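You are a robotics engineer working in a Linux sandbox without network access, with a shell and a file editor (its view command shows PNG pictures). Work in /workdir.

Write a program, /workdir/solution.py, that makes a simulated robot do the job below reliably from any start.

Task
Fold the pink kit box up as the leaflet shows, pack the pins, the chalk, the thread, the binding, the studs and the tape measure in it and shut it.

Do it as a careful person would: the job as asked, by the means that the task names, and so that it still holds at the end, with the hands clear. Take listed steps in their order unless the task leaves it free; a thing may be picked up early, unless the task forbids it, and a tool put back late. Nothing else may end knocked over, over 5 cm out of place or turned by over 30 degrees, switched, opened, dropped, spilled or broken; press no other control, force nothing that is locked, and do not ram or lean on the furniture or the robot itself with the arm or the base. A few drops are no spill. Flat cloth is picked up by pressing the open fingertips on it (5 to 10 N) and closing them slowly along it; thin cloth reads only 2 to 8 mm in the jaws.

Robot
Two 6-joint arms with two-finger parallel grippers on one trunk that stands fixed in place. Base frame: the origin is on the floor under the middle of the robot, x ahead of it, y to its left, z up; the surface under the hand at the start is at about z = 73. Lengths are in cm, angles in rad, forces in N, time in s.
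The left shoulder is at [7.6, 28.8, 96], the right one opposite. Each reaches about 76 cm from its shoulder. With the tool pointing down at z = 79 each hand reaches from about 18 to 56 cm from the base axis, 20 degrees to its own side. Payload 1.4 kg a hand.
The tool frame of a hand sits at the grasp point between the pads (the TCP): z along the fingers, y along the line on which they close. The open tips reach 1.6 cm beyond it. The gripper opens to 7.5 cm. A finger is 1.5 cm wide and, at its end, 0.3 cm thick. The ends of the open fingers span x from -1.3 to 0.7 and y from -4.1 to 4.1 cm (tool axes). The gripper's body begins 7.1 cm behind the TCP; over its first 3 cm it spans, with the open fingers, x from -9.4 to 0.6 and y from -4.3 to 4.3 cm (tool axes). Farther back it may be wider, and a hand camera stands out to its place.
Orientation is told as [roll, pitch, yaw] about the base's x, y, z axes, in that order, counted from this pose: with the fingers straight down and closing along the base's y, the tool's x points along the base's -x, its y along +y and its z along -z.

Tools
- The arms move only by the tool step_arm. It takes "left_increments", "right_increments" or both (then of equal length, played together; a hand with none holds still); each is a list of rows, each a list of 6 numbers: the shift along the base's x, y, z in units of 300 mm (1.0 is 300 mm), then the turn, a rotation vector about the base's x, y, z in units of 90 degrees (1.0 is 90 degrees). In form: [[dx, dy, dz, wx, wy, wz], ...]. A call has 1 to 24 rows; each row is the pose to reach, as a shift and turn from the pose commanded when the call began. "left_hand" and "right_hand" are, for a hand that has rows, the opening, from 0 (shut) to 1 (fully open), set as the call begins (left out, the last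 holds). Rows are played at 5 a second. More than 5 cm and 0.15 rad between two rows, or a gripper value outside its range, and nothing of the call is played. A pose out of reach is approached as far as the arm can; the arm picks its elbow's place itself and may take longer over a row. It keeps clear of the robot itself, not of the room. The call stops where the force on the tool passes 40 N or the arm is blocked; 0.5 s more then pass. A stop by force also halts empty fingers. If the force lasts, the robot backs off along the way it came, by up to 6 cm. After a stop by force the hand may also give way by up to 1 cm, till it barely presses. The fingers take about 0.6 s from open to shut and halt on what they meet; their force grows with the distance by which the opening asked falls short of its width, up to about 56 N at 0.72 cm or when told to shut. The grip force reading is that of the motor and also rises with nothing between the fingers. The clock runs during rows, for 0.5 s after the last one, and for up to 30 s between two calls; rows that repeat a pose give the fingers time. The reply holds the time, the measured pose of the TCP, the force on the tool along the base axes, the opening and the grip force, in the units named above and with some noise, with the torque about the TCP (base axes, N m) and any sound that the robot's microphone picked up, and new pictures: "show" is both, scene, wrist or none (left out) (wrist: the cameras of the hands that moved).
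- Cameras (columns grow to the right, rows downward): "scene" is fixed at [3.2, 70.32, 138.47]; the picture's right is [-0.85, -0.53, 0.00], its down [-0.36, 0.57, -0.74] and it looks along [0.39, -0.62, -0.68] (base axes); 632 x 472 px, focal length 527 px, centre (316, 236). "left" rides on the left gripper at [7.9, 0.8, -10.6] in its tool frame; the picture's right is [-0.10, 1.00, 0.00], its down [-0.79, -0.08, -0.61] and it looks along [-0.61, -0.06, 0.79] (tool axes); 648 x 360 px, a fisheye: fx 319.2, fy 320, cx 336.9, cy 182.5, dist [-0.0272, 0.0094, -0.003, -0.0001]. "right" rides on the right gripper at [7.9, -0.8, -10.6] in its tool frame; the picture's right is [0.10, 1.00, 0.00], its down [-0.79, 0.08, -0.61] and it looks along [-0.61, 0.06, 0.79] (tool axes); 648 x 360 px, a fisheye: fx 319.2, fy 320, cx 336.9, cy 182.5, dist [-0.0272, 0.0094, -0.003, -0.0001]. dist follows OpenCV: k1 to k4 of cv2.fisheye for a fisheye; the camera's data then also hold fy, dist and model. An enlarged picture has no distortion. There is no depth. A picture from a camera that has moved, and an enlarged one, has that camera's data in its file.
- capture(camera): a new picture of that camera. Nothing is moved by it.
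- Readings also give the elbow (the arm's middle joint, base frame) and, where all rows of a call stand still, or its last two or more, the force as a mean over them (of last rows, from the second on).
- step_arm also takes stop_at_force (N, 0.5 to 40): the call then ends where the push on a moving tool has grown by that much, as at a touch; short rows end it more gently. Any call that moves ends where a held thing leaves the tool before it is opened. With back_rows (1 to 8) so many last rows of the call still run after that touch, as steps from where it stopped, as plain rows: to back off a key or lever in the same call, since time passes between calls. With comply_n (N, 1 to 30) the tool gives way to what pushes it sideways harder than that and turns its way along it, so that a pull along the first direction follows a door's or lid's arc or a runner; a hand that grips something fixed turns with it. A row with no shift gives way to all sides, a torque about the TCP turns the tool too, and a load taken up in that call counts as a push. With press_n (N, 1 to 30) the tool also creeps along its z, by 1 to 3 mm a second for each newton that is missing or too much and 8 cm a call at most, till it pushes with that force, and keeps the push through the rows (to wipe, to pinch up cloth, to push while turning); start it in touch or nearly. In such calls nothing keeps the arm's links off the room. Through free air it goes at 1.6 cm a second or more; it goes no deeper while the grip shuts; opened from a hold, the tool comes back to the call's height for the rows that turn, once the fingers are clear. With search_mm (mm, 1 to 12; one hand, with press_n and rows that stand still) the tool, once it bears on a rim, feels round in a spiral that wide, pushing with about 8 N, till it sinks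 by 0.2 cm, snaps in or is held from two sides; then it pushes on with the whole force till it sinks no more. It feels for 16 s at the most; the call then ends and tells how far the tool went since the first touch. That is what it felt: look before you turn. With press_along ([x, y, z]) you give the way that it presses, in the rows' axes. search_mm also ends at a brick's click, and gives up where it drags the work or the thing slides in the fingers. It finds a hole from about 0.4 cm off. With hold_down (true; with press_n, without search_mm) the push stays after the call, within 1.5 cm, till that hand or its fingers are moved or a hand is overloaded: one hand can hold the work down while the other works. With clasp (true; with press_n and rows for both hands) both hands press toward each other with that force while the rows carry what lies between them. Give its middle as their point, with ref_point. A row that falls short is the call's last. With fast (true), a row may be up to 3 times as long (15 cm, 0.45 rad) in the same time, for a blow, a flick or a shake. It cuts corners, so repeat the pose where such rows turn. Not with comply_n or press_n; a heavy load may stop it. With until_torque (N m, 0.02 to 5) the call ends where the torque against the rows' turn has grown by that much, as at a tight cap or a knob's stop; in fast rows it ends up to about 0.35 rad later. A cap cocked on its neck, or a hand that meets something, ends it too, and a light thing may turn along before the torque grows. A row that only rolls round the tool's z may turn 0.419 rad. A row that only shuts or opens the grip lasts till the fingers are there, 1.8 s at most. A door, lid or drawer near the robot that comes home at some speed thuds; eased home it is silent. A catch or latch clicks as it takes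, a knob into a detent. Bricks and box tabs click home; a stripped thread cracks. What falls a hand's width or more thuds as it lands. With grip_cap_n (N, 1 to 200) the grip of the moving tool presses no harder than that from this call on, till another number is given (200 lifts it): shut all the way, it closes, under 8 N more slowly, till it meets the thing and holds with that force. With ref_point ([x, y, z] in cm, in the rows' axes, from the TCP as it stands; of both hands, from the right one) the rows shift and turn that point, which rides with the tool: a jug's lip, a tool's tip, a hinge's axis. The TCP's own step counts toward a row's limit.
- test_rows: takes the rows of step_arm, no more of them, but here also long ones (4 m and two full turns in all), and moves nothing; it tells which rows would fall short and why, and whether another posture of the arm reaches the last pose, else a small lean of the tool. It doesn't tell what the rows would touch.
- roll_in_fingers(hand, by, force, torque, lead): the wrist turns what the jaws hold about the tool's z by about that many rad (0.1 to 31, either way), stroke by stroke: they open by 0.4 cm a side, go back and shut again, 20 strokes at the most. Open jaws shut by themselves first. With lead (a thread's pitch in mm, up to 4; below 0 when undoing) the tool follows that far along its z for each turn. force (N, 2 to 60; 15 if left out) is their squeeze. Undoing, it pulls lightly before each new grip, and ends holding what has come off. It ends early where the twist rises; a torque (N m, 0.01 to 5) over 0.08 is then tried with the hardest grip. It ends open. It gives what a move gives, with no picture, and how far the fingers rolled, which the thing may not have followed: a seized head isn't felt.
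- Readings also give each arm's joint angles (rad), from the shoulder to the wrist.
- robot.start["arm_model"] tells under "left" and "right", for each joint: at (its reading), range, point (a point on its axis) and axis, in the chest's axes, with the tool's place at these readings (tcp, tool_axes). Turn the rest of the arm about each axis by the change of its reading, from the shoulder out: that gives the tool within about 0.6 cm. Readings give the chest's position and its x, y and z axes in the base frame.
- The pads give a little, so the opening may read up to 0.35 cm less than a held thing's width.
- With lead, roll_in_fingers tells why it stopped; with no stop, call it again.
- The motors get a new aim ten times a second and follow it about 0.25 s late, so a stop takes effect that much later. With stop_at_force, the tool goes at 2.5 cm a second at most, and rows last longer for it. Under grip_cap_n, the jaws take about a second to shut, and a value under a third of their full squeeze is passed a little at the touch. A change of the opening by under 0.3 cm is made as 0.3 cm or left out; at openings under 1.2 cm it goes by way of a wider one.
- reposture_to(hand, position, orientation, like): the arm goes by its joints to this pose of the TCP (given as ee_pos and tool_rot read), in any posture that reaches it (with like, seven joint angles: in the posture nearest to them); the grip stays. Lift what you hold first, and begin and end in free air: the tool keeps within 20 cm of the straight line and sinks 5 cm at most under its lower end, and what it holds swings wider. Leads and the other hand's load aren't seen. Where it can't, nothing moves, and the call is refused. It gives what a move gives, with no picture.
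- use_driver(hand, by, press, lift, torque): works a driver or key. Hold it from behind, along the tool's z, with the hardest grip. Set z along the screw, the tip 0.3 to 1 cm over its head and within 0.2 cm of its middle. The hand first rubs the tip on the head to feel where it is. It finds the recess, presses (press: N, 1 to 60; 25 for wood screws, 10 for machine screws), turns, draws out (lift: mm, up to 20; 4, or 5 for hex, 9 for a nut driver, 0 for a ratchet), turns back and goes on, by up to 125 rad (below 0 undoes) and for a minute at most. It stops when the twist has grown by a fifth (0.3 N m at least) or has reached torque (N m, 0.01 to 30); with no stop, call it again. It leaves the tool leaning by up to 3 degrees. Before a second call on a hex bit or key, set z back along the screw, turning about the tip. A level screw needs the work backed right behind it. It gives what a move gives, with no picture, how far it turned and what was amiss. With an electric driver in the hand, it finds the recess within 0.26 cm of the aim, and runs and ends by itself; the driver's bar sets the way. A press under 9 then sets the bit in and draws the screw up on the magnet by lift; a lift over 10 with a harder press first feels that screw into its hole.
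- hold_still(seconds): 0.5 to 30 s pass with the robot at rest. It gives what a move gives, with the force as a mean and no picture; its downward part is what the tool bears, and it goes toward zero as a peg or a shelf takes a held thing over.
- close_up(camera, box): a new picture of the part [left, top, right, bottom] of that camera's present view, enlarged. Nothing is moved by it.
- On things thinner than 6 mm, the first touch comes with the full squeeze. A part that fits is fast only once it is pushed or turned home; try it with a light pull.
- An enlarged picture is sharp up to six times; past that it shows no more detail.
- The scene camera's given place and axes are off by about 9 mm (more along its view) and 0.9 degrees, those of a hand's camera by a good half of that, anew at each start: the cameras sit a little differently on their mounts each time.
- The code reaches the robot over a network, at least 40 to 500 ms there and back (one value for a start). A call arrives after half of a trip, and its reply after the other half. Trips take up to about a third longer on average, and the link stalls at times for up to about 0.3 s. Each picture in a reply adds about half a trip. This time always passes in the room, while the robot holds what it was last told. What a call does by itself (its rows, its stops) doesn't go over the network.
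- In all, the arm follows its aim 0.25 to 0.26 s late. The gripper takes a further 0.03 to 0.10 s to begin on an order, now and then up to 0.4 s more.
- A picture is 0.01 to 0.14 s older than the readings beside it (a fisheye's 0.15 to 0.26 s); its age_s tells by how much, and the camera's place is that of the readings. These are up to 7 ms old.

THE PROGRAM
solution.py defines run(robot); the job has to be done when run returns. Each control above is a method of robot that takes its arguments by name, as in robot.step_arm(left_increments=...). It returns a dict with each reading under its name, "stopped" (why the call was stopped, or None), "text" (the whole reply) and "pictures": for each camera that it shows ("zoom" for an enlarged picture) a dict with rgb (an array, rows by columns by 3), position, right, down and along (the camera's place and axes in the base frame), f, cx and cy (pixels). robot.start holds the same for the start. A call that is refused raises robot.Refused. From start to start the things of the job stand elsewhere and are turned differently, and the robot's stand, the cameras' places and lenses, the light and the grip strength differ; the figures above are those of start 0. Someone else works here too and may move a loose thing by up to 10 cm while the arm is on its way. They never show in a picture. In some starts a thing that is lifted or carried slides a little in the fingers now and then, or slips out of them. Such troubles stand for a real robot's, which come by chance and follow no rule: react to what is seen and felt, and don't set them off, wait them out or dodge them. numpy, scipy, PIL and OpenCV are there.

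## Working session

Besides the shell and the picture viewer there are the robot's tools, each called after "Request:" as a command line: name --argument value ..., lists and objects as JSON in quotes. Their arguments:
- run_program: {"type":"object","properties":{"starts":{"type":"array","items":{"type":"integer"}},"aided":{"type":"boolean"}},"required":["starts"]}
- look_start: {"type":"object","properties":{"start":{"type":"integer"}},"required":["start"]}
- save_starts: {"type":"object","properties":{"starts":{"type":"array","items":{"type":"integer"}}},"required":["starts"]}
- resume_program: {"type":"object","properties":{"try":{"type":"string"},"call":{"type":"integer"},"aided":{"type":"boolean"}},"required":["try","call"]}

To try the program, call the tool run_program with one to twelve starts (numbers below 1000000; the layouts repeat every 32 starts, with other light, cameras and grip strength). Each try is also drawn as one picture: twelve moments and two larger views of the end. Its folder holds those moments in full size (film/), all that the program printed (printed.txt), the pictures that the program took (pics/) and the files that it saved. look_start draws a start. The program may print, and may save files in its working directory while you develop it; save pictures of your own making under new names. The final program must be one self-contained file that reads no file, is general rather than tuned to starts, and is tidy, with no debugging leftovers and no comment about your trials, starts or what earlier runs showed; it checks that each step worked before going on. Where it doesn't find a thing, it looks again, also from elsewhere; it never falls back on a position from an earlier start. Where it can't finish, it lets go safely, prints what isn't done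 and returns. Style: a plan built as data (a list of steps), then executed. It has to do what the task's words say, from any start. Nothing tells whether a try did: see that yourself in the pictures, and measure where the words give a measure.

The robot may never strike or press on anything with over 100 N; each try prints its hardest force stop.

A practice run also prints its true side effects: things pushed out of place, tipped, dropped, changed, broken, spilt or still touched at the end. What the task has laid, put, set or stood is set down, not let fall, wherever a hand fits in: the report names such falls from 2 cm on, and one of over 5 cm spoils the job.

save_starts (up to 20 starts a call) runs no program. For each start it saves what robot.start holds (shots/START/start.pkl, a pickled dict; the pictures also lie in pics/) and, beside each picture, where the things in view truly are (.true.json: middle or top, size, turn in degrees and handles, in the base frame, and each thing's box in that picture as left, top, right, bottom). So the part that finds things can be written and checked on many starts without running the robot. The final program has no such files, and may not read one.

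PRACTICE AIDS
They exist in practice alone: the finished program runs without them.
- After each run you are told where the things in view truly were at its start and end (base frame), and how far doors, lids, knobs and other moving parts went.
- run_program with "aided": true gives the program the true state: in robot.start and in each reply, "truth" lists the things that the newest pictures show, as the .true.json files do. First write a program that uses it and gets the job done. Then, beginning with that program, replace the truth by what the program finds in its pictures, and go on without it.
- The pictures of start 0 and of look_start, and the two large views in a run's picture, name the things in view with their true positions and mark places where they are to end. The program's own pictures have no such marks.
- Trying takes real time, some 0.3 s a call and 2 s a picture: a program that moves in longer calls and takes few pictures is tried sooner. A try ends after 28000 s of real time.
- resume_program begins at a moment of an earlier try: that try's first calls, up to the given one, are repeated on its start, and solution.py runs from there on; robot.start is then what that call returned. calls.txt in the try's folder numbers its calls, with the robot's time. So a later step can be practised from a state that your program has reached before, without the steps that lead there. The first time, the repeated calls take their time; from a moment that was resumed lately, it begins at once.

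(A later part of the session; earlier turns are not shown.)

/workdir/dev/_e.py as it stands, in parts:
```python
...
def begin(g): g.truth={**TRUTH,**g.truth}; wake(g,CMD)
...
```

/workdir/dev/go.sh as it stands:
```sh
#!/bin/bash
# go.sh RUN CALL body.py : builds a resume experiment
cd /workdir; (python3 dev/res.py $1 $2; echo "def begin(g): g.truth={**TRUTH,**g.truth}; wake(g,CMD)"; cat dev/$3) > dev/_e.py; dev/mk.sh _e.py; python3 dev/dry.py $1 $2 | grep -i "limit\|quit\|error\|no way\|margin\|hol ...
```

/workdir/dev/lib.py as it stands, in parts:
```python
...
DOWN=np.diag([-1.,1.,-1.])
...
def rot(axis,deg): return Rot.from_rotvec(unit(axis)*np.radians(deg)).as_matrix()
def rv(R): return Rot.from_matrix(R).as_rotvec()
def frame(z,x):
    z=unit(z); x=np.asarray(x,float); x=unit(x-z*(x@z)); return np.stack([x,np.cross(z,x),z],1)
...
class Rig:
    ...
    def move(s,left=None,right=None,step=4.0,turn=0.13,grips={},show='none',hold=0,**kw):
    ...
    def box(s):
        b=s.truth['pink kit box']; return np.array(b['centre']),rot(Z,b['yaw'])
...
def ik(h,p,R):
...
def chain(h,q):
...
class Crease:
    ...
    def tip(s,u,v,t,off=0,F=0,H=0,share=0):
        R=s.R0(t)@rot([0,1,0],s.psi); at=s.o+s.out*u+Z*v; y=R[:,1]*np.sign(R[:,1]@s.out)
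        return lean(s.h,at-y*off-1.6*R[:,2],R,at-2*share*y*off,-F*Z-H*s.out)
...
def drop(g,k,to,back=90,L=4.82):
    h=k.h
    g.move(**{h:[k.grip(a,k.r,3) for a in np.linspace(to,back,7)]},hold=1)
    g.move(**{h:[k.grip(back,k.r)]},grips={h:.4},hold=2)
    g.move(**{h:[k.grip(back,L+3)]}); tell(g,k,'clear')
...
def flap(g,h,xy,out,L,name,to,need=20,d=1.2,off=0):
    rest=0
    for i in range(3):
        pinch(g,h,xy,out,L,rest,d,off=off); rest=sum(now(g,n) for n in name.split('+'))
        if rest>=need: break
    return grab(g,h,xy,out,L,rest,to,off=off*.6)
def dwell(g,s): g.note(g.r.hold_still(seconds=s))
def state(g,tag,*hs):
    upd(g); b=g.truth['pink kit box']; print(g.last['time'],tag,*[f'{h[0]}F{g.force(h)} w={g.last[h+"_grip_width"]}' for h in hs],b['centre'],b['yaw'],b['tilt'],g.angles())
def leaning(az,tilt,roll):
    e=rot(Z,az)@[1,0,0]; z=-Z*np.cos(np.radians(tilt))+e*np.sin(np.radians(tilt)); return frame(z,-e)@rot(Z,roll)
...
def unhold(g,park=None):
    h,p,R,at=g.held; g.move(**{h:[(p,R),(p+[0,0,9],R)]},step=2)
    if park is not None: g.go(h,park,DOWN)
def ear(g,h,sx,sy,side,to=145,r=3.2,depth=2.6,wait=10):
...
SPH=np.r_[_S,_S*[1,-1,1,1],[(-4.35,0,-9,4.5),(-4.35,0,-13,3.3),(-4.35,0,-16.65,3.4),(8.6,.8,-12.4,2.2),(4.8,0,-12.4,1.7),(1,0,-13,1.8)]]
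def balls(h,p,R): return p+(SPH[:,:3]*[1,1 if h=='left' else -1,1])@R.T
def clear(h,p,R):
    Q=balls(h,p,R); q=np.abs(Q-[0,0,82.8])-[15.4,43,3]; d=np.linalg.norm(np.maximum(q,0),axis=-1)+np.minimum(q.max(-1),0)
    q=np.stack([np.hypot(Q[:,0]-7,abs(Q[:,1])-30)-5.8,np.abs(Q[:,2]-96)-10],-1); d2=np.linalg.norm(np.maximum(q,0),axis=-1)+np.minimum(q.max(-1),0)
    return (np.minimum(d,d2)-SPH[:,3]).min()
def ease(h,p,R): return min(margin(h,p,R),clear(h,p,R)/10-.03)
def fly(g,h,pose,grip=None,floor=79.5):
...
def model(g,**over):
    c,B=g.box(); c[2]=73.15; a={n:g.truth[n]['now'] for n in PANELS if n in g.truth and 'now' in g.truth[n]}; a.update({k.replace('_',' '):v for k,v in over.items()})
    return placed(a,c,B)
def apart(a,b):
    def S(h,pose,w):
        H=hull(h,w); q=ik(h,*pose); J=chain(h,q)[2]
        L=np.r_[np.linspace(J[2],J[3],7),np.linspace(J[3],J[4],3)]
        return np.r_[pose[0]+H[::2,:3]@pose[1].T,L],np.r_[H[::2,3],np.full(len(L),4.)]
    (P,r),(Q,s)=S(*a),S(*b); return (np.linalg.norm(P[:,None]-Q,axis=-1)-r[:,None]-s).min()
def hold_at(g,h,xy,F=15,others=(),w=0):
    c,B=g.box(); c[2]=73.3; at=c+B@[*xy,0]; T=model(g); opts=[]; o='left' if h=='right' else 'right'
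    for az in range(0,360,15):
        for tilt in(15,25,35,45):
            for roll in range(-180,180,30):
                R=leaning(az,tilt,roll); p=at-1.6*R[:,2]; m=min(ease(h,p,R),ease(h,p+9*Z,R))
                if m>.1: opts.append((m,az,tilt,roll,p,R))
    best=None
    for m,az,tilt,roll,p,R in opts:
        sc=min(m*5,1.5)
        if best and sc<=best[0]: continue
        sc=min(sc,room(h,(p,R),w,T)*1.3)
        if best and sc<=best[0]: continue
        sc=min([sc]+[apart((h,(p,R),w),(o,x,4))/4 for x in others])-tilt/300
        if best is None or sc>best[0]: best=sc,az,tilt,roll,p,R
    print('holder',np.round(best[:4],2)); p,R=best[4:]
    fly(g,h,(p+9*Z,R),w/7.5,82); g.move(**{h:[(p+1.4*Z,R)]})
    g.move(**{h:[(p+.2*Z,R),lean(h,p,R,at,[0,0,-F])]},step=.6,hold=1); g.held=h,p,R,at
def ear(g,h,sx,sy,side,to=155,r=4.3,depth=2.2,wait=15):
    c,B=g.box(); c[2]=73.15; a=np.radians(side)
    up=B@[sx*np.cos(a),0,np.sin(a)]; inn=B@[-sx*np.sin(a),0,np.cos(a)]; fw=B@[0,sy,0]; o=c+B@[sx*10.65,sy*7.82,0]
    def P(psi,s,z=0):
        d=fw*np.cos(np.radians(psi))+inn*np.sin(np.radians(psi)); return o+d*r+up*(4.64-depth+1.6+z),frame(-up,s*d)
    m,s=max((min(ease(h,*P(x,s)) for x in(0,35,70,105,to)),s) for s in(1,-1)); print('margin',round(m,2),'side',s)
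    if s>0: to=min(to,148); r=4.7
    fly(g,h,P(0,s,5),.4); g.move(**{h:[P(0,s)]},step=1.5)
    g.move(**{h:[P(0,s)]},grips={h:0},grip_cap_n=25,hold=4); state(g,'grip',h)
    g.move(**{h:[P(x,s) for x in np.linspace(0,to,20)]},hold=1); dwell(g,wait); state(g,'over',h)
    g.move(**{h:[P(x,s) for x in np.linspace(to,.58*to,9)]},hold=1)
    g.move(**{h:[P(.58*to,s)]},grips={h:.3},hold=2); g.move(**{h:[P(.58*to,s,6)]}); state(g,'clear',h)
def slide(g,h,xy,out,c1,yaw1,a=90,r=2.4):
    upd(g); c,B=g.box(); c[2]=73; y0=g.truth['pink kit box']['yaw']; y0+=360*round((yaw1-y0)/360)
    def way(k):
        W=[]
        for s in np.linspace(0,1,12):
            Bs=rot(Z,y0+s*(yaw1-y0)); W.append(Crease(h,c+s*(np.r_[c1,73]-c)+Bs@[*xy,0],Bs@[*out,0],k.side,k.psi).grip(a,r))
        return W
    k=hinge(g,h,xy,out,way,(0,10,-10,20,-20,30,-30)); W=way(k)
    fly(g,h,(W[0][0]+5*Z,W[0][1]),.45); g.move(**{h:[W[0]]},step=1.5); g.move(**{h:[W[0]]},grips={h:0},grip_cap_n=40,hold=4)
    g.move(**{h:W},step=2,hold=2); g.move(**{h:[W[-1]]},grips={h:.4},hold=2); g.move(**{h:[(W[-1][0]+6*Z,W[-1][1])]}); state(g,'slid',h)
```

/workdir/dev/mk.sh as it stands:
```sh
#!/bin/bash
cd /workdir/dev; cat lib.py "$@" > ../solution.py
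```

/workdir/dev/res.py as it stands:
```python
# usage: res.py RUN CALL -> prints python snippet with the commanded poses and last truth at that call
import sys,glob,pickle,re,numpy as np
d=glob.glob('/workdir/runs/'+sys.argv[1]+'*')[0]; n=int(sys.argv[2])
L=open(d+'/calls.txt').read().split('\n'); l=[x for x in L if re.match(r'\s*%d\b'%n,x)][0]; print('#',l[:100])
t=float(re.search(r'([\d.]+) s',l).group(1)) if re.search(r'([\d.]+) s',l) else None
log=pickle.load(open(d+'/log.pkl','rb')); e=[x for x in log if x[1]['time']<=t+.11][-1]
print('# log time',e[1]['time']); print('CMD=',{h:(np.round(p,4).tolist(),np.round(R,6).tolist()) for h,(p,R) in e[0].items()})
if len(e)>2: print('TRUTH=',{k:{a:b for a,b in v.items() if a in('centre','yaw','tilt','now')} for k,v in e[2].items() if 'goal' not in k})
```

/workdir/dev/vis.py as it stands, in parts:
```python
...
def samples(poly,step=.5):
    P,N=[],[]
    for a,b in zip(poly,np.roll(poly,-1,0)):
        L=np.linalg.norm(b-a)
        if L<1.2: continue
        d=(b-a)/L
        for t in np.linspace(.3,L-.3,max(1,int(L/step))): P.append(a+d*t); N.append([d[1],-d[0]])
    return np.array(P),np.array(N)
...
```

```bash
cd /workdir
cat runs/044_start28/calls.txt | tail -5 | cut -c1-300; ls runs/044_start28; cat dev/e16.py; cat dev/t4.py
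```

```text
230 427.6 s hold_still
231 432.9 s step_arm
232 433.9 s step_arm
233 437.1 s step_arm
234 440.9 s step_arm
calls.txt
film
film.png
log.pkl
pics
printed.txt
solution.py
import re
def main(g):
    rng=np.random.default_rng(0)
    g.go('right',[25,-38,102.],DOWN)
    p0,R0=g.cmd['left']; out=[]
    for i in range(420):
        while True:
            tilt=rng.uniform(0,55); R=leaning(rng.uniform(-180,180),tilt,rng.uniform(-180,180))
            y=rng.uniform(-12,52); z=rng.uniform(74.5,90) if i%3 else rng.uniform(74.5,78)
            xs=[x for x in np.arange(44,10,-1.) if margin('left',np.array([x,y,z]),R)>.08]
            if len(xs)>=10 and xs[0]-xs[-1]==len(xs)-1 and xs[-1]<28: break
        xs=xs[-22:]
        rows=[[float(v) for v in np.r_[(np.array([x,y,z])-p0)/30,rv(R@R0.T)/(np.pi/2)]] for x in xs]
        try: r=g.r.test_rows(left_increments=rows)
        except g.r.Refused as e: print(e); continue
        out.append((xs,y,z,R,r['text']))
    pickle.dump(out,open('samples.pkl','wb')); print(len(out))
import pickle,re,collections
from scipy.optimize import least_squares
exec(open('/workdir/dev/lib.py').read())
S=pickle.load(open('/workdir/runs/031_start28/samples.pkl','rb'))
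D=[]
for xs,y,z,R,t in S:
    m=re.search(r'fall short: row ([\d, ]+) \(row (\d+): ([^;]*); short by ([\d.]+)',t)
    if not m: D+=[(np.array([x,y,z]),R,0) for x in xs[-1:]]; continue
    k=int(m.group(2))
    if 'body' in m.group(3) and k>1: D+=[(np.array([xs[k-2],y,z]),R,0),(np.array([xs[k-1],y,z]),R,1)]
P=np.array([d[0] for d in D]); R=np.array([d[1] for d in D]); L=np.array([d[2] for d in D])
sym=np.array([(-.3,4,.8,1.),(-.8,4.4,-1.8,1.4),(-1.3,4.7,-4.5,1.9),(-1.5,4.6,-7.5,2.2),(-4.3,4.5,-6,2),(-7.3,4,-8,2.2)])
one=np.array([(-4.35,0,-9,4.5),(-4.35,0,-13,3.3),(-4.35,0,-16.65,3.5),(7.9,.8,-11.5,2.5),(4.5,.4,-12.5,1.8),(1,0,-13,1.8)])
x0=np.r_[sym.ravel(),one.ravel(),15,83,89,46,5]
def dist(x):
    a=x[:24].reshape(-1,4); b=x[24:48].reshape(-1,4); s=np.r_[a,a*[1,-1,1,1],b]; fx,z0,z1,hy,rb=x[48:]
    Q=P[:,None]+np.einsum('nij,kj->nki',R,s[:,:3])
    q=np.abs(Q-[0,0,(z0+z1)/2])-[fx,hy,(z1-z0)/2]
    d=np.linalg.norm(np.maximum(q,0),axis=-1)+np.minimum(q.max(-1),0)
    q=np.stack([np.hypot(Q[...,0]-6,Q[...,1]-30)-rb,np.abs(Q[...,2]-94)-6],-1)
    d2=np.linalg.norm(np.maximum(q,0),axis=-1)+np.minimum(q.max(-1),0)
    return (np.minimum(d,d2)-s[:,3]).min(1)
def res(x):
    d=dist(x); return np.r_[np.where(L==1,np.maximum(d+.1,0),np.minimum(d-.1,0)),.5*(x-x0)*np.r_[np.ones(48),.2*np.ones(5)]]
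r=least_squares(res,x0); x=r.x; d=dist(x)
print(x[:48].reshape(-1,4),x[48:])
for l in(0,1): print(l,np.percentile(d[L==l],[0,1,2,10,25,50,75,90,98,99,100]))
```

View /workdir/runs/044_start28/film.png

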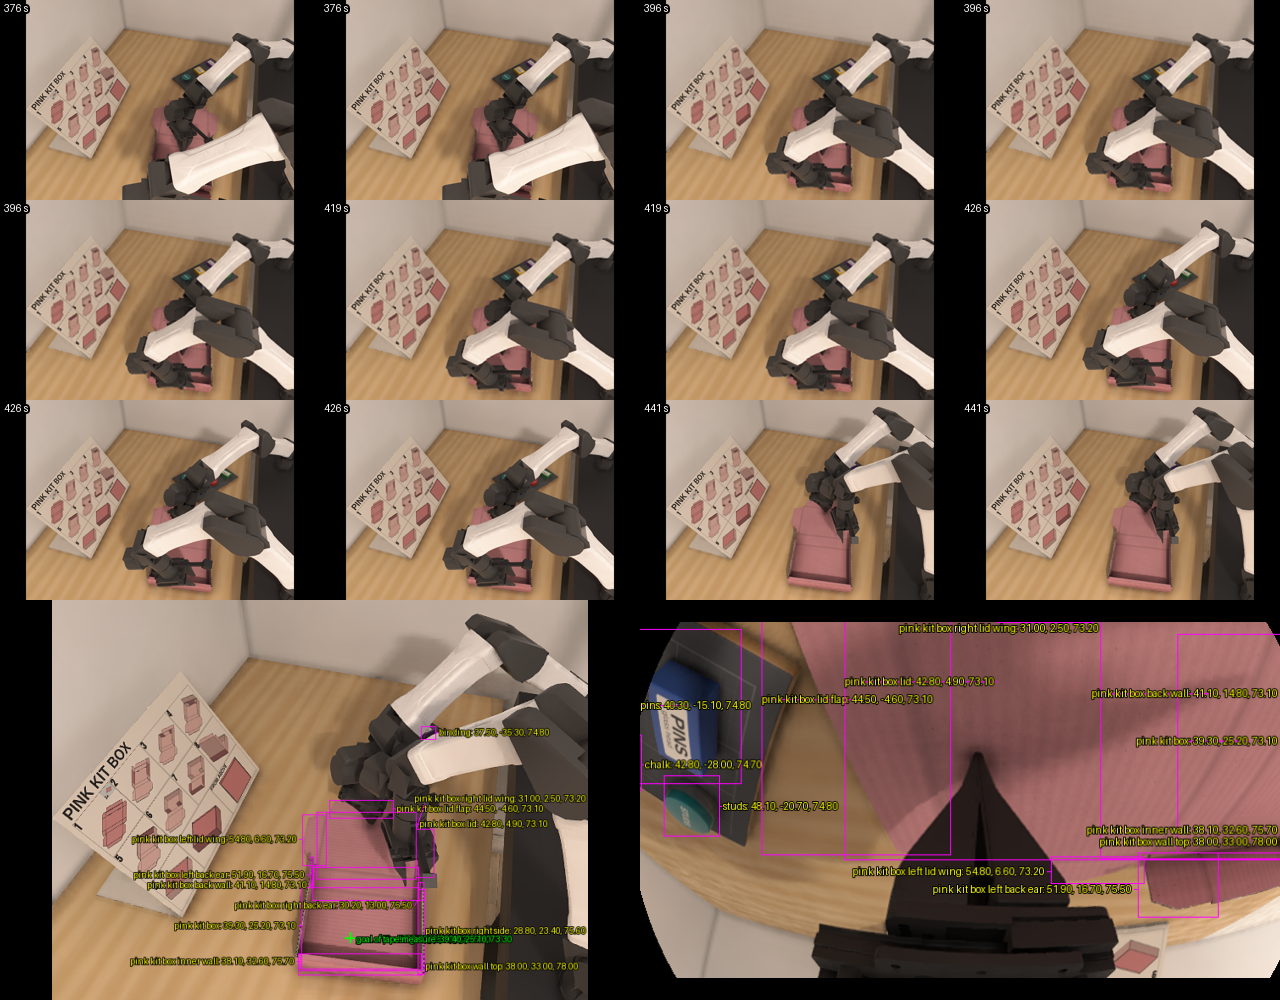

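```bash
cd /workdir; cat > dev/e22.py <<'E'
def main(g):
    rng=np.random.default_rng(0); out=[]
    inc=lambda h,p,R:[float(v) for v in np.r_[(p-g.cmd[h][0])/30,rv(R@g.cmd[h][1].T)/(np.pi/2)]]
    while len(out)<500:
        pr=np.array([rng.uniform(24,50),rng.uniform(-5,20),rng.uniform(75,88)]); Rr=leaning(rng.uniform(-180,180),rng.uniform(0,50),rng.uniform(-180,180))
        if ease('right',pr,Rr)<.1: continue
        R=leaning(rng.uniform(-180,180),rng.uniform(0,50),rng.uniform(-180,180)); d=rot(Z,rng.uniform(40,170))@[1,0,0]; dz=rng.uniform(-4,6)
        ps=[pr+d*s+Z*dz for s in np.arange(26,2,-1.)]; ps=[p for p in ps if p[2]>74.5 and ease('left',p,R)>.08]
        if len(ps)<20 or np.linalg.norm(ps[0]-ps[-1])>len(ps)-.5: continue
        try: r=g.r.test_rows(left_increments=[inc('left',p,R) for p in ps],right_increments=[inc('right',pr,Rr)]*len(ps))
        except g.r.Refused as e: print(e); continue
        out.append((ps,R,pr,Rr,r['text']))
    pickle.dump(out,open('samples.pkl','wb')); print(len(out)); print(out[0][-1][:500])
E
dev/mk.sh e22.py
```

```text
(no output)
```

Request:
run_program --starts '[28]' --aided true

```text
start 28: the program ran to its end; ended at 55 s after 500 calls; force stops 0; side effects: none; picture: runs/045_start28/film.png
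truly, at the start (base frame, cm): pink kit box middle [32.7, 8.0, 73.1], turned -87.0 degrees; pins middle [40.3, -15.1, 74.8], turned -32.0 degrees; pink kit box inside top [32.9, 8.1, 73.3], turned -87.0 degrees; chalk middle [42.8, -28.0, 74.7], turned -42.0 degrees; thread middle [29.7, -29.7, 74.8], turned -28.0 degrees; binding middle [37.5, -35.3, 74.8], turned -39.0 degrees; studs middle [48.1, -20.7, 74.8], turned -36.0 degrees; tape measure middle [35.2, -22.5, 74.8], turned -36.0 degrees; pink kit box front wall middle [22.2, 7.4, 73.1], turned to -0.0 degrees (shut 90.0, open 0.0); pink kit box right front ear middle [22.8, -5.6, 73.1], turned to -0.0 degrees (shut 90.0, open 0.0); small work board middle [38.9, -25.2, 73.4], turned -36.0 degrees; pink kit box right side middle [33.5, -5.0, 73.1], turned to 0.0 degrees (shut 90.0, open 0.0); pink kit box wall top middle [19.4, 7.3, 73.1], turned to -0.0 degrees (shut 90.0, open 0.0); pink kit box inner wall middle [16.7, 7.1, 73.1], turned to -0.0 degrees (shut 90.0, open 0.0); pink kit box back wall middle [43.3, 8.7, 73.1], turned to -0.0 degrees (shut 90.0, open 0.0); pink kit box right back ear middle [44.0, -4.4, 73.1], turned to 0.0 degrees (shut 90.0, open 0.0)
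truly, at the end (base frame, cm): pink kit box middle [32.7, 8.0, 73.1], turned -87.0 degrees; pins middle [40.3, -15.1, 74.8], turned -32.0 degrees; pink kit box inside top [32.9, 8.1, 73.3], turned -87.0 degrees; chalk middle [42.8, -28.0, 74.7], turned -42.0 degrees; thread middle [29.7, -29.7, 74.8], turned -28.0 degrees; binding middle [37.5, -35.3, 74.8], turned -39.0 degrees; studs middle [48.1, -20.7, 74.8], turned -36.0 degrees; tape measure middle [35.2, -22.5, 74.8], turned -36.0 degrees; pink kit box front wall middle [22.2, 7.4, 73.1], turned to -0.0 degrees (shut 90.0, open 0.0); pink kit box right front ear middle [22.8, -5.6, 73.1], turned to -0.0 degrees (shut 90.0, open 0.0); small work board middle [38.9, -25.2, 73.4], turned -36.0 degrees; pink kit box right side middle [33.5, -5.0, 73.1], turned to 0.0 degrees (shut 90.0, open 0.0); pink kit box wall top middle [19.4, 7.3, 73.1], turned to -0.0 degrees (shut 90.0, open 0.0); pink kit box inner wall middle [16.7, 7.1, 73.1], turned to -0.0 degrees (shut 90.0, open 0.0); pink kit box back wall middle [43.3, 8.7, 73.1], turned to -0.0 degrees (shut 90.0, open 0.0); pink kit box right back ear middle [44.0, -4.4, 73.1], turned to 0.0 degrees (shut 90.0, open 0.0)
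truly, parts that move: pink kit box front wall turns from 90 (shut) to 0 (open) degrees: -0 at the start, -0 to -0 on the way, -0 at the end; pink kit box right front ear turns from 90 (shut) to 0 (open) degrees: -0 at the start, -0 to -0 on the way, -0 at the end; pink kit box right side turns from 90 (shut) to 0 (open) degrees: 0 at the start, 0 to 0 on the way, 0 at the end; pink kit box wall top turns from 90 (shut) to 0 (open) degrees: -0 at the start, -0 to -0 on the way, -0 at the end; pink kit box inner wall turns from 90 (shut) to 0 (open) degrees: -0 at the start, -0 to -0 on the way, -0 at the end; pink kit box back wall turns from 90 (shut) to 0 (open) degrees: -0 at the start, -0 to -0 on the way, -0 at the end; pink kit box right back ear turns from 90 (shut) to 0 (open) degrees: 0 at the start, 0 to 0 on the way, 0 at the end
500
left hand would fall short: row 21, 22, 23, 24 (row 21: the arm would meet the other arm; short by 0.8 cm and 0.0 rad; another posture of the arm reaches the last pose)
```

```bash
cd /workdir; cat > dev/t5.py <<'E'
exec(open('/workdir/dev/lib.py').read())
from scipy.optimize import least_squares
S=pickle.load(open('/workdir/runs/045_start28/samples.pkl','rb')); D=[]
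for ps,R,pr,Rr,t in S:
    m=re.search(r'left hand would fall short: row ([\d, ]+) \(row (\d+): ([^;]*); short by ([\d.]+)',t)
    if 'right hand would fall' in t: continue
    if not m: D.append((ps[-1],R,pr,Rr,0)); continue
    k=int(m.group(2))
    if 'other arm' in m.group(3) and k>1: D+=[(ps[k-2],R,pr,Rr,0),(ps[k-1],R,pr,Rr,1)]
L=np.array([d[4] for d in D]); print(len(D),L.sum())
def body(h,p,R):
    J=chain(h,ik(h,p,R))[2]; return np.r_[balls(h,p,R),np.linspace(J[2],J[3],7),np.linspace(J[3],J[4],3)[1:2]]
A=np.array([body('left',d[0],d[1]) for d in D]); B=np.array([body('right',d[2],d[3]) for d in D])
M=np.linalg.norm(A[:,:,None]-B[:,None],axis=-1)
r0=np.r_[SPH[:,3],np.full(8,3.6)]
def dist(r): return (M-r[:,None]-r).min((1,2))
for r in(r0,):
    d=dist(r)
    for l in(0,1): print(l,np.percentile(d[L==l],[0,1,2,10,25,50,75,90,98,99,100]))
def res(r):
    d=dist(r); return np.r_[np.where(L==1,2*np.maximum(d+.1,0),np.minimum(d-.1,0)),.7*(r-r0)]
r=least_squares(res,r0).x; d=dist(r); print(r0);print(r)
for l in(0,1): print(l,np.percentile(d[L==l],[0,1,2,10,25,50,75,90,98,99,100]))
E
python3 dev/t5.py
```

```text
811 352
0 [-6.06 -5.33 -5.02 -4.01 -3.39 -2.18 -0.34  1.71  4.51  5.25  6.32]
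1 [-6.24 -5.47 -5.11 -4.03 -3.4  -2.33 -0.5   1.34  4.09  4.52  5.33]
[1.6 2.5 2.8 2.7 2.5 1.6 2.5 2.8 2.7 2.5 4.5 3.3 3.4 2.2 1.7 1.8 3.6 3.6 3.6 3.6 3.6 3.6 3.6 3.6]
[ 1.21  1.54  0.6   0.47  1.78  1.98 -0.04  1.49 -0.16  1.84  0.51  3.15  6.75  0.83 -0.29  0.77  3.6   3.6   3.6   2.23  1.92  3.6   6.07  3.6 ]
0 [-4.41 -3.08 -2.86 -2.11 -1.29 -0.56  0.33  1.52  3.32  3.6   4.48]
1 [-4.96 -3.7  -3.46 -2.64 -1.86 -1.02 -0.24  1.03  2.46  2.8   3.52]
```

```bash
cd /workdir; cat >> dev/t5.py <<'E'
print('----')
def pts(h,p,R):
    J=chain(h,ik(h,p,R))[2]
    return np.r_[[p-R[:,2]*s for s in(0,4,8,12,16)],[p-R[:,2]*s-4.35*R[:,0] for s in(4,8,12,16.65)],[p-R[:,2]*12+8*R[:,0]],np.linspace(J[2],J[3],7),np.linspace(J[3],J[4],3)[1:2]]
A=np.array([pts('left',d[0],d[1]) for d in D]); B=np.array([pts('right',d[2],d[3]) for d in D]); M=np.linalg.norm(A[:,:,None]-B[:,None],axis=-1)
m=L==1
sd=M[m].std(0); mn=np.percentile(M[m],2,axis=0)
print(np.round(mn,1))
r0=np.full(A.shape[1],3.5)
def res(r):
    d=dist(r); return np.r_[np.where(L==1,np.maximum(d+.1,0),np.minimum(d-.1,0)),.1*(r-r0)]
r=least_squares(res,r0).x; d=dist(r); print(r)
for l in(0,1): print(l,np.percentile(d[L==l],[0,1,2,10,25,50,75,90,98,99,100]))
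print([s[-1][:230] for s in S[:6]])
E
python3 dev/t5.py | sed -n '/----/,$p'
```

```text
----
[[ 4.   5.1  6.6  9.5 13.1  4.3  7.   9.6 13.2  9.3 32.9 30.3 27.8 26.4 24.3 22.3 20.2 16.7]
 [ 5.1  5.5  6.5  8.2 10.8  4.4  5.9  8.7 11.6  6.3 30.6 27.7 25.2 23.3 21.2 19.7 17.6 14.1]
 [ 8.   6.9  7.   7.6  9.2  5.5  5.6  7.5  9.8  5.1 28.5 25.7 23.3 20.6 18.7 17.2 15.2 12.3]
 [11.1  9.5  8.5  8.1  8.5  6.7  6.1  7.3  9.1  5.2 26.3 23.  20.5 18.  16.5 14.7 13.  10.7]
 [13.7 12.  10.5  9.2  8.1  9.9  7.8  7.5  8.7  6.9 23.8 20.5 17.8 15.6 14.2 13.  10.8  9.3]
 [ 5.6  4.7  5.8  7.6 10.8  4.9  6.6  8.7 11.6  5.7 30.1 27.2 24.6 22.5 20.8 19.  16.8 14. ]
 [ 8.5  6.9  6.6  7.6  8.9  6.4  7.2  8.8 10.7  3.3 28.4 25.2 22.4 20.1 18.4 16.7 15.4 13. ]
 [11.2  9.5  8.2  8.2  8.7  8.1  8.5  9.3 11.   3.4 26.8 23.6 20.5 17.7 15.8 14.6 13.5 11.9]
 [14.4 12.  10.3  9.6  8.7 11.2 10.5 10.5 11.1  5.6 23.2 20.5 17.7 16.2 14.5 13.3 11.9 11.4]
 [ 9.6  7.   5.1  4.2  4.9  5.6  4.1  3.6  4.9  5.1 23.1 19.7 16.7 14.8 13.7 11.4  8.6  5.8]
 [35.5 32.7 29.3 27.1 24.7 31.7 28.6 25.7 22.5 26.7 32.4 29.4 26.6 23.9 22.2 20.5 18.9 21.1]
 [32.3 29.5 26.3 23.9 21.8 28.6 25.4 22.6 19.8 23.4 30.9 27.9 24.8 22.  19.8 17.8 16.4 17.6]
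 [29.8 26.7 23.6 21.  18.8 25.8 22.4 19.6 17.  20.6 28.1 26.6 23.7 20.9 17.5 14.9 13.8 15.5]
 [27.3 24.6 21.4 18.8 16.3 23.  19.9 17.1 14.5 17.4 26.6 23.9 22.  19.3 17.2 13.5 11.3 13.5]
 [24.9 22.1 19.6 17.4 14.5 20.7 17.8 15.1 13.1 14.5 24.9 22.4 20.  18.4 14.8 13.6 10.1 11.8]
 [22.8 20.3 17.4 15.3 12.8 19.  16.6 14.5 12.9 11.6 22.8 20.7 19.  17.3 14.6 11.6  9.6 11.4]
 [21.1 18.2 15.1 13.1 11.9 17.  15.4 14.  12.6 10.6 21.4 18.6 15.9 14.3 13.1 12.1 10.4 11.5]
 [18.  14.7 12.  11.   9.8 13.9 12.6 12.  11.7  7.8 21.8 19.1 16.3 15.4 13.6 12.3 10.5 10.9]]
[ 1.51 -0.42  0.96  1.44  1.74  0.28  4.17  2.8   6.84 -0.08  3.5   3.5   3.5   3.5   3.5   5.02  3.34  6.57]
0 [-4.96 -3.   -2.72 -1.32 -0.57  0.15  1.29  2.49  5.57  6.03  7.26]
1 [-5.67 -3.66 -3.3  -2.03 -1.35 -0.65  0.49  1.94  4.98  5.26  6.28]
['left hand would fall short: row 21, 22, 23, 24 (row 21: the arm would meet the other arm; short by 0.8 cm and 0.0 rad; another posture of the arm reaches the last pose)', 'left hand would fall short: row 13, 14, 15, 16, 17, 18, 19, 20, 21, 22, 23, 24 (row 13: the arm would meet the other arm; short by 0.4 cm and 0.0 rad; another posture of the arm reaches the last pose)', 'left hand would fall short: row 15, 16, 17, 18, 19, 20, 21, 22, 23, 24 (row 15: the arm would meet the other arm; short by 0.8 cm and 0.0 rad; another posture of the arm reaches the last pose)', 'left hand would fall short: row 11, 12, 13, 14, 15, 16, 17, 18, 19, 20, 21, 22, 23, 24 (row 11: the arm would meet the other arm; short by 1.3 cm and 0.0 rad; another posture of the arm reaches the last pose)', 'left hand would fall short: row 9, 10, 11, 12, 13, 14, 15, 16, 17, 18, 19, 20, 21, 22, 23, 24 (row 9: the arm would meet the other arm; short by 1.2 cm and 0.0 rad; another posture of the arm reaches the last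 pose)', 'left hand would fall short: row 2, 3 (row 2: the arm would meet the other arm; short by 1.0 cm and 0.0 rad; another posture of the arm reaches the last pose)\nright hand would fall short: row 1, 2 (row 1: the arm would meet the oth']
```

```bash
cd /workdir; cat > dev/t6.py <<'E'
exec(open('/workdir/dev/t5.py').read().split("def body")[0])
def fr(h,p,R):
    J=chain(h,ik(h,p,R))[2]; return J
PL=np.array([d[0] for d in D]);RL=np.array([d[1] for d in D]);PR=np.array([d[2] for d in D]);RR=np.array([d[3] for d in D])
JL=np.array([fr('left',d[0],d[1]) for d in D]);JR=np.array([fr('right',d[2],d[3]) for d in D])
def seg(a,b,c,d):
    s=np.linspace(0,1,12)[None,:,None]; P=a[:,None]+(b-a)[:,None]*s; v=(d-c)[:,None]
    t=np.clip(((P-c[:,None])*v).sum(-1)/((v*v).sum(-1)+1e-9),0,1); return np.linalg.norm(P-c[:,None]-t[...,None]*v,axis=-1).min(1)
def segs(P,R,J): return {'fore':(J[:,2],J[:,3]),'w45':(J[:,3],J[:,4]),'w5tcp':(J[:,4],P),'w4tcp':(J[:,3],P),'axis':(J[:,4],P-4.35*R[:,:,0]),'tcp':(P,P-10*R[:,:,2]),'P5':(J[:,4],J[:,4]),'P4':(J[:,3],J[:,3])}
a,b=segs(PL,RL,JL),segs(PR,RR,JR)
for n in a:
    print(n,*[f"{k}:{np.percentile(seg(*a[n],*b[k])[L==0],[0,2,10]).round(1)}" for k in b])
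E
python3 dev/t6.py
```

```text
811 352
fore fore:[ 6.6  9.3 12.9] w45:[ 7.2 10.2 12.9] w5tcp:[11.6 13.1 14.6] w4tcp:[ 7.2 10.2 12.7] axis:[11.6 13.1 14.6] tcp:[12.6 15.  17.6] P5:[11.6 13.1 14.6] P4:[ 7.2 10.2 13. ]
w45 fore:[ 6.6 10.2 13. ] w45:[ 8.4 10.7 12.6] w5tcp:[ 9.1 11.3 12.5] w4tcp:[ 7.1 10.  11.8] axis:[ 9.  10.5 12. ] tcp:[ 8.1 11.  12.5] P5:[ 9.1 11.7 13. ] P4:[ 8.6 11.1 13. ]
w5tcp fore:[ 9.3 12.4 14.1] w45:[ 8.4 10.7 12.2] w5tcp:[2.  3.  3.4] w4tcp:[2.3 3.  3.4] axis:[0.4 1.4 3.7] tcp:[2.5 3.  3.4] P5:[ 8.5 10.9 12.2] P4:[ 9.3 12.7 14.2]
w4tcp fore:[ 6.6 10.3 12.9] w45:[ 7.7  9.8 11.6] w5tcp:[2.  3.  3.4] w4tcp:[2.3 3.  3.4] axis:[0.4 1.4 3.7] tcp:[2.5 3.  3.4] P5:[ 7.7  9.9 11.8] P4:[ 9.1 11.  13. ]
axis fore:[ 9.3 12.4 14.1] w45:[ 7.5 10.6 12.3] w5tcp:[0.7 2.1 4.4] w4tcp:[0.7 2.  4.4] axis:[0.5 2.2 4.7] tcp:[0.3 2.1 4.5] P5:[ 7.5 10.8 12.3] P4:[ 9.3 12.7 14.2]
tcp fore:[12.9 14.6 16.1] w45:[ 7.6 10.1 11.7] w5tcp:[2.  3.  3.3] w4tcp:[2.3 3.  3.3] axis:[0.4 1.4 3.6] tcp:[2.5 3.  3.3] P5:[ 7.6 10.1 11.7] P4:[12.9 14.6 16.1]
P5 fore:[ 9.3 12.4 14.1] w45:[ 8.4 11.5 12.9] w5tcp:[ 9.1 11.3 12.5] w4tcp:[ 7.1 10.1 11.8] axis:[ 9.  10.5 12. ] tcp:[ 8.1 11.  12.5] P5:[ 9.1 11.7 13.1] P4:[ 9.3 12.7 14.2]
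P4 fore:[ 6.6 10.9 13.2] w45:[ 9.3 11.1 13.2] w5tcp:[12.4 13.6 14.8] w4tcp:[ 8.9 11.  13.1] axis:[12.4 13.5 14.8] tcp:[12.6 15.  17.6] P5:[12.4 13.6 14.8] P4:[ 9.3 11.1 13.3]
```

```bash
cd /workdir; cat > dev/t6.py <<'E'
exec(open('/workdir/dev/t5.py').read().split("def res")[0])
n=len(SPH)
for name,ex in(('fingers',list(range(10))),('grip',list(range(12))+[13,14,15]),('all',list(range(16)))):
    K=np.zeros((24,24)); K[np.ix_(ex,ex)]=99
    f=lambda r:(M+K-r[:,None]-r).min((1,2))
    d=f(r0); print(name,'raw',np.percentile(d[L==1],[0,2,10,50,90,98,100]))
    r=least_squares(lambda r:np.r_[np.where(L==1,np.maximum(f(r)+.1,0),np.minimum(f(r)-.1,0)),.3*(r-r0)],r0).x; d=f(r); print(r)
    for l in(0,1): print(l,np.percentile(d[L==l],[0,1,2,10,25,50,75,90,98,99,100]))
d=dist(r0)
for i in np.argsort(-d*L)[:12]:
    k=np.unravel_index((M[i]-r0[:,None]-r0).argmin(),(24,24)); print(round(d[i],1),k,np.linalg.norm(A[i,12]-B[i,12]).round(1),ik('left',*D[i][:2]),ik('right',*D[i][2:4]))
E
python3 dev/t6.py
```

```text
811 352
0 [-6.06 -5.33 -5.02 -4.01 -3.39 -2.18 -0.34  1.71  4.51  5.25  6.32]
1 [-6.24 -5.47 -5.11 -4.03 -3.4  -2.33 -0.5   1.34  4.09  4.52  5.33]
fingers raw [-6.24 -5.11 -3.73 -1.15  2.92  4.96  5.5 ]
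[ 1.6   1.63  0.67 -0.13  0.27  4.79  2.11  1.41  2.97  0.64 -0.29  2.86  6.7   0.26 -0.83  1.14  3.6   3.6   3.55  1.57  1.41  3.29  5.59  3.6 ]
0 [-4.31 -2.71 -2.03 -1.32 -0.48  0.34  1.64  2.76  4.6   4.72  6.57]
1 [-4.85 -3.23 -2.73 -1.98 -1.36 -0.48  0.61  1.71  3.61  3.82  4.18]
grip raw [-1.45 -1.03 -0.37  2.82  5.23  6.14  9.14]
[ 1.6   1.99  1.37  0.17  0.26  1.6   3.92  1.91  3.28  0.69  3.95  3.3   6.59  0.35 -0.29  1.77  3.6   3.6   3.6   3.5   3.48  3.6   3.5   6.52]
0 [-4.66 -2.59 -2.39 -1.22 -0.47  0.4   1.71  2.81  4.72  5.13 10.45]
1 [-5.37 -3.42 -3.   -1.96 -1.33 -0.46  0.67  1.57  3.63  3.87  4.2 ]
all raw [-1.27 -0.37  1.64  4.74  6.5   7.22  9.83]
[1.6  2.5  2.8  2.7  3.31 1.6  2.5  6.18 2.7  4.43 6.71 3.3  8.04 3.19 2.05 1.8  3.6  3.6  3.6  3.6  3.91 3.6  3.07 5.47]
0 [-5.07 -3.11 -2.63 -1.13 -0.27  0.54  1.59  2.87  4.57  5.29  9.91]
1 [-5.78 -3.9  -3.41 -1.97 -1.04 -0.37  0.51  1.56  3.02  3.45  4.01]
5.3 (np.int64(9), np.int64(12)) 22.1 [ 0.19  0.18  2.73 -0.41  1.03 -0.68] [ 1.02  0.86  1.66  0.77  1.86 -0.83]
5.1 (np.int64(12), np.int64(13)) 23.3 [0.65 0.36 2.29 0.79 2.03 1.82] [0.66 1.07 0.89 1.2  1.64 1.34]
5.0 (np.int64(13), np.int64(12)) 24.0 [0.02 0.37 2.08 0.58 1.15 1.23] [ 1.08  0.77  1.41  0.98  1.59 -1.55]
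4.5 (np.int64(9), np.int64(9)) 12.9 [0.26 0.79 1.5  0.85 2.   0.11] [0.83 1.17 0.77 1.21 2.03 1.02]
4.5 (np.int64(22), np.int64(22)) 12.9 [0.11 0.35 2.2  0.18 2.13 0.25] [ 1.07  1.29  0.58  1.27  1.98 -1.59]
4.3 (np.int64(9), np.int64(14)) 14.7 [0.51 0.02 2.33 0.82 1.57 0.36] [0.89 1.36 0.3  1.43 1.95 0.28]
4.2 (np.int64(7), np.int64(4)) 22.8 [0.06 0.32 1.91 0.72 1.1  0.41] [1.19 0.87 1.1  1.23 2.06 0.21]
4.1 (np.int64(8), np.int64(7)) 16.6 [ 0.34  0.71  1.46  0.98  1.57 -0.55] [0.79 0.95 1.26 1.1  1.5  1.43]
4.0 (np.int64(7), np.int64(3)) 14.0 [ 0.33  0.65  1.58  0.51  1.86 -0.09] [ 0.85  0.92  1.07  1.16  1.42 -1.26]
4.0 (np.int64(4), np.int64(4)) 15.9 [ 0.45 -0.09  2.26  0.94  1.41 -1.55] [ 1.06  0.61  1.54  1.19  1.77 -1.51]
3.8 (np.int64(6), np.int64(4)) 23.9 [-0.28  0.37  2.01  0.84  1.35  1.05] [ 1.12  1.02  1.1   0.54  1.91 -1.24]
3.6 (np.int64(11), np.int64(9)) 14.2 [0.24 0.42 2.34 0.74 1.9  0.8 ] [1.02 0.94 1.15 1.05 1.57 0.19]
```

```bash
cd /workdir
python3 - <<'E'
s=open('/workdir/dev/lib.py').read()
a=s.index("def apart(a,b):"); b=s.index("def hold_at(")
s=s[:a]+'''def skeleton(h,pose):
    J=chain(h,ik(h,*pose))[2]; return np.r_[balls(h,*pose),np.linspace(J[2],J[3],7),[(J[3]+J[4])/2]]
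RAD=np.r_[SPH[:,3],np.full(8,3.6)]
def apart(a,b):
    return (np.linalg.norm(skeleton(*a[:2])[:,None]-skeleton(*b[:2]),axis=-1)-RAD[:,None]-RAD).min()
'''+s[b:]
s=s.replace("apart((h,(p,R),w),(o,x,4))/4","apart((h,(p,R),w),(o,x,4))/6")
a=s.index("def ear(g,h,sx,sy,side,to=155"); b=s.index("def slide(")
s=s[:a]+'''def ear(g,h,sx,sy,side,to=155,r=4.3,depth=2.2,wait=15,hold=None):
    c,B=g.box(); c[2]=73.15; a=np.radians(side)
    up=B@[sx*np.cos(a),0,np.sin(a)]; inn=B@[-sx*np.sin(a),0,np.cos(a)]; fw=B@[0,sy,0]; o=c+B@[sx*10.65,sy*7.82,0]
    def P(psi,s,z=0):
        d=fw*np.cos(np.radians(psi))+inn*np.sin(np.radians(psi)); return o+d*r+up*(4.64-depth+1.6+z),frame(-up,s*d)
    m,s=max((min(ease(h,*P(x,s)) for x in(0,35,70,105,to)),s) for s in(1,-1)); print('margin',round(m,2),'side',s)
    if s>0: to=min(to,148); r=4.7
    if hold: hold_at(g,'right',hold,10,[P(x,s) for x in(0,50,100,to)])
    fly(g,h,P(0,s,5),.4); g.move(**{h:[P(0,s)]},step=1.5)
    g.move(**{h:[P(0,s)]},grips={h:0},grip_cap_n=25,hold=4); state(g,'grip',h)
    g.move(**{h:[P(x,s) for x in np.linspace(0,to,20)]},hold=1); dwell(g,wait); state(g,'over',h)
    g.move(**{h:[P(x,s) for x in np.linspace(to,.58*to,9)]},hold=1)
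    g.move(**{h:[P(.58*to,s)]},grips={h:.3},hold=2); g.move(**{h:[P(.58*to,s,6)]}); state(g,'clear',h)
    if hold: unhold(g)
'''+s[b:]
s=s.replace("g.move(**{h:W},step=2,hold=2); g.move","g.move(**{h:W},step=2,hold=2); g.truth['pink kit box']=dict(centre=[*c1,73.1],yaw=yaw1,tilt=0); g.move")
open('/workdir/dev/lib.py','w').write(s)
E
cat > dev/e21.py <<'E'
def main(g):
    begin(g); g.only=('back ear','lid','back wall')
    ear(g,'left',1,1,89,r=4.0,hold=(-7,30)); ear(g,'left',-1,1,89,r=4.0,hold=(7,30))
    fly(g,'right',(np.array([28,-30,92.]),DOWN))
    slide(g,'left',(10.65,3),(1,0),(56,27),-265,89)
    for s,n in((-1,'left'),(1,'right')):
        k=flap(g,'left',(s*10.2,22),(s,0),4.0,n+' lid wing',157,d=1.0); dwell(g,20); state(g,'dwelt'); drop(g,k,157,92,4.0)
E
dev/go.sh 043 226 e21.py
```

```text
margin 0.51 side -1
holder [ 1.42 60.   25.   60.  ]
margin 0.09 side 1
holder [ 1.45  0.   15.   30.  ]
margin 0.08 1 0
margin -0.1 -1 0
NO WAY left
QUIT
cpu 2.4
```

```bash
cd /workdir; python3 dev/dry.py 043 226 | tail -8 | cut -c1-200; python3 - <<'E'
exec(open('/workdir/dev/lib.py').read())
B=rot(Z,95);c=np.array([56,27,73.])
for side in(1,-1):
    k=Crease('left',c+B@[-10.2,22,0],B@[-1,0,0],side)
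    for t in(0,42):
        for f in(0,20):
            p=k.tip(-1,.3,-t,-3,f); print(side,t,f,p[0],ik('left',*p),clear('left',*p).round(1))
E
```

```text
425.7 over lF[ 1.7  0.3 -1.3] w=2.95 [39.3, 25.2, 73.1] -170.0 0 rbe=-8 lbe=-6
425.7 clear lF[ 1.7  0.3 -1.3] w=2.95 [39.3, 25.2, 73.1] -170.0 0 rbe=-8 lbe=-6
margin 0.08 1 0
425.7 slid lF[ 1.7  0.3 -1.3] w=2.95 [39.3, 25.2, 73.1] -170.0 0 rbe=-8 lbe=-6
margin -0.1 -1 0
NO WAY left
QUIT
cpu 2.5
1 0 0 [35.15 12.93 74.9 ] [ 0.61  0.52  2.21  0.41  1.57 -2.44] 8.9
1 0 20 [30.67 13.99 71.8 ] [ 0.61  0.59  2.25  0.44  1.47 -2.44] 5.7
1 42 0 [34.99 14.76 76.5 ] [ 0.19  0.46  2.57 -0.13  0.87 -2.78] 8.6
1 42 20 [29.04 18.25 71.87] [ 0.19  0.52  2.61  0.03  1.02 -2.73] 3.7
-1 0 0 [35.15 12.93 74.9 ] [0.46 0.7  1.86 0.58 1.57 0.55] 9.0
-1 0 20 [34.6  13.09 71.7 ] [0.46 0.78 1.9  0.47 1.57 0.55] 8.4
-1 42 0 [34.99 14.76 76.5 ] [0.12 0.63 2.18 0.15 0.86 0.27] 8.0
-1 42 20 [33.08 17.94 71.87] [0.12 0.7  2.21 0.14 1.07 0.21] 6.5
```

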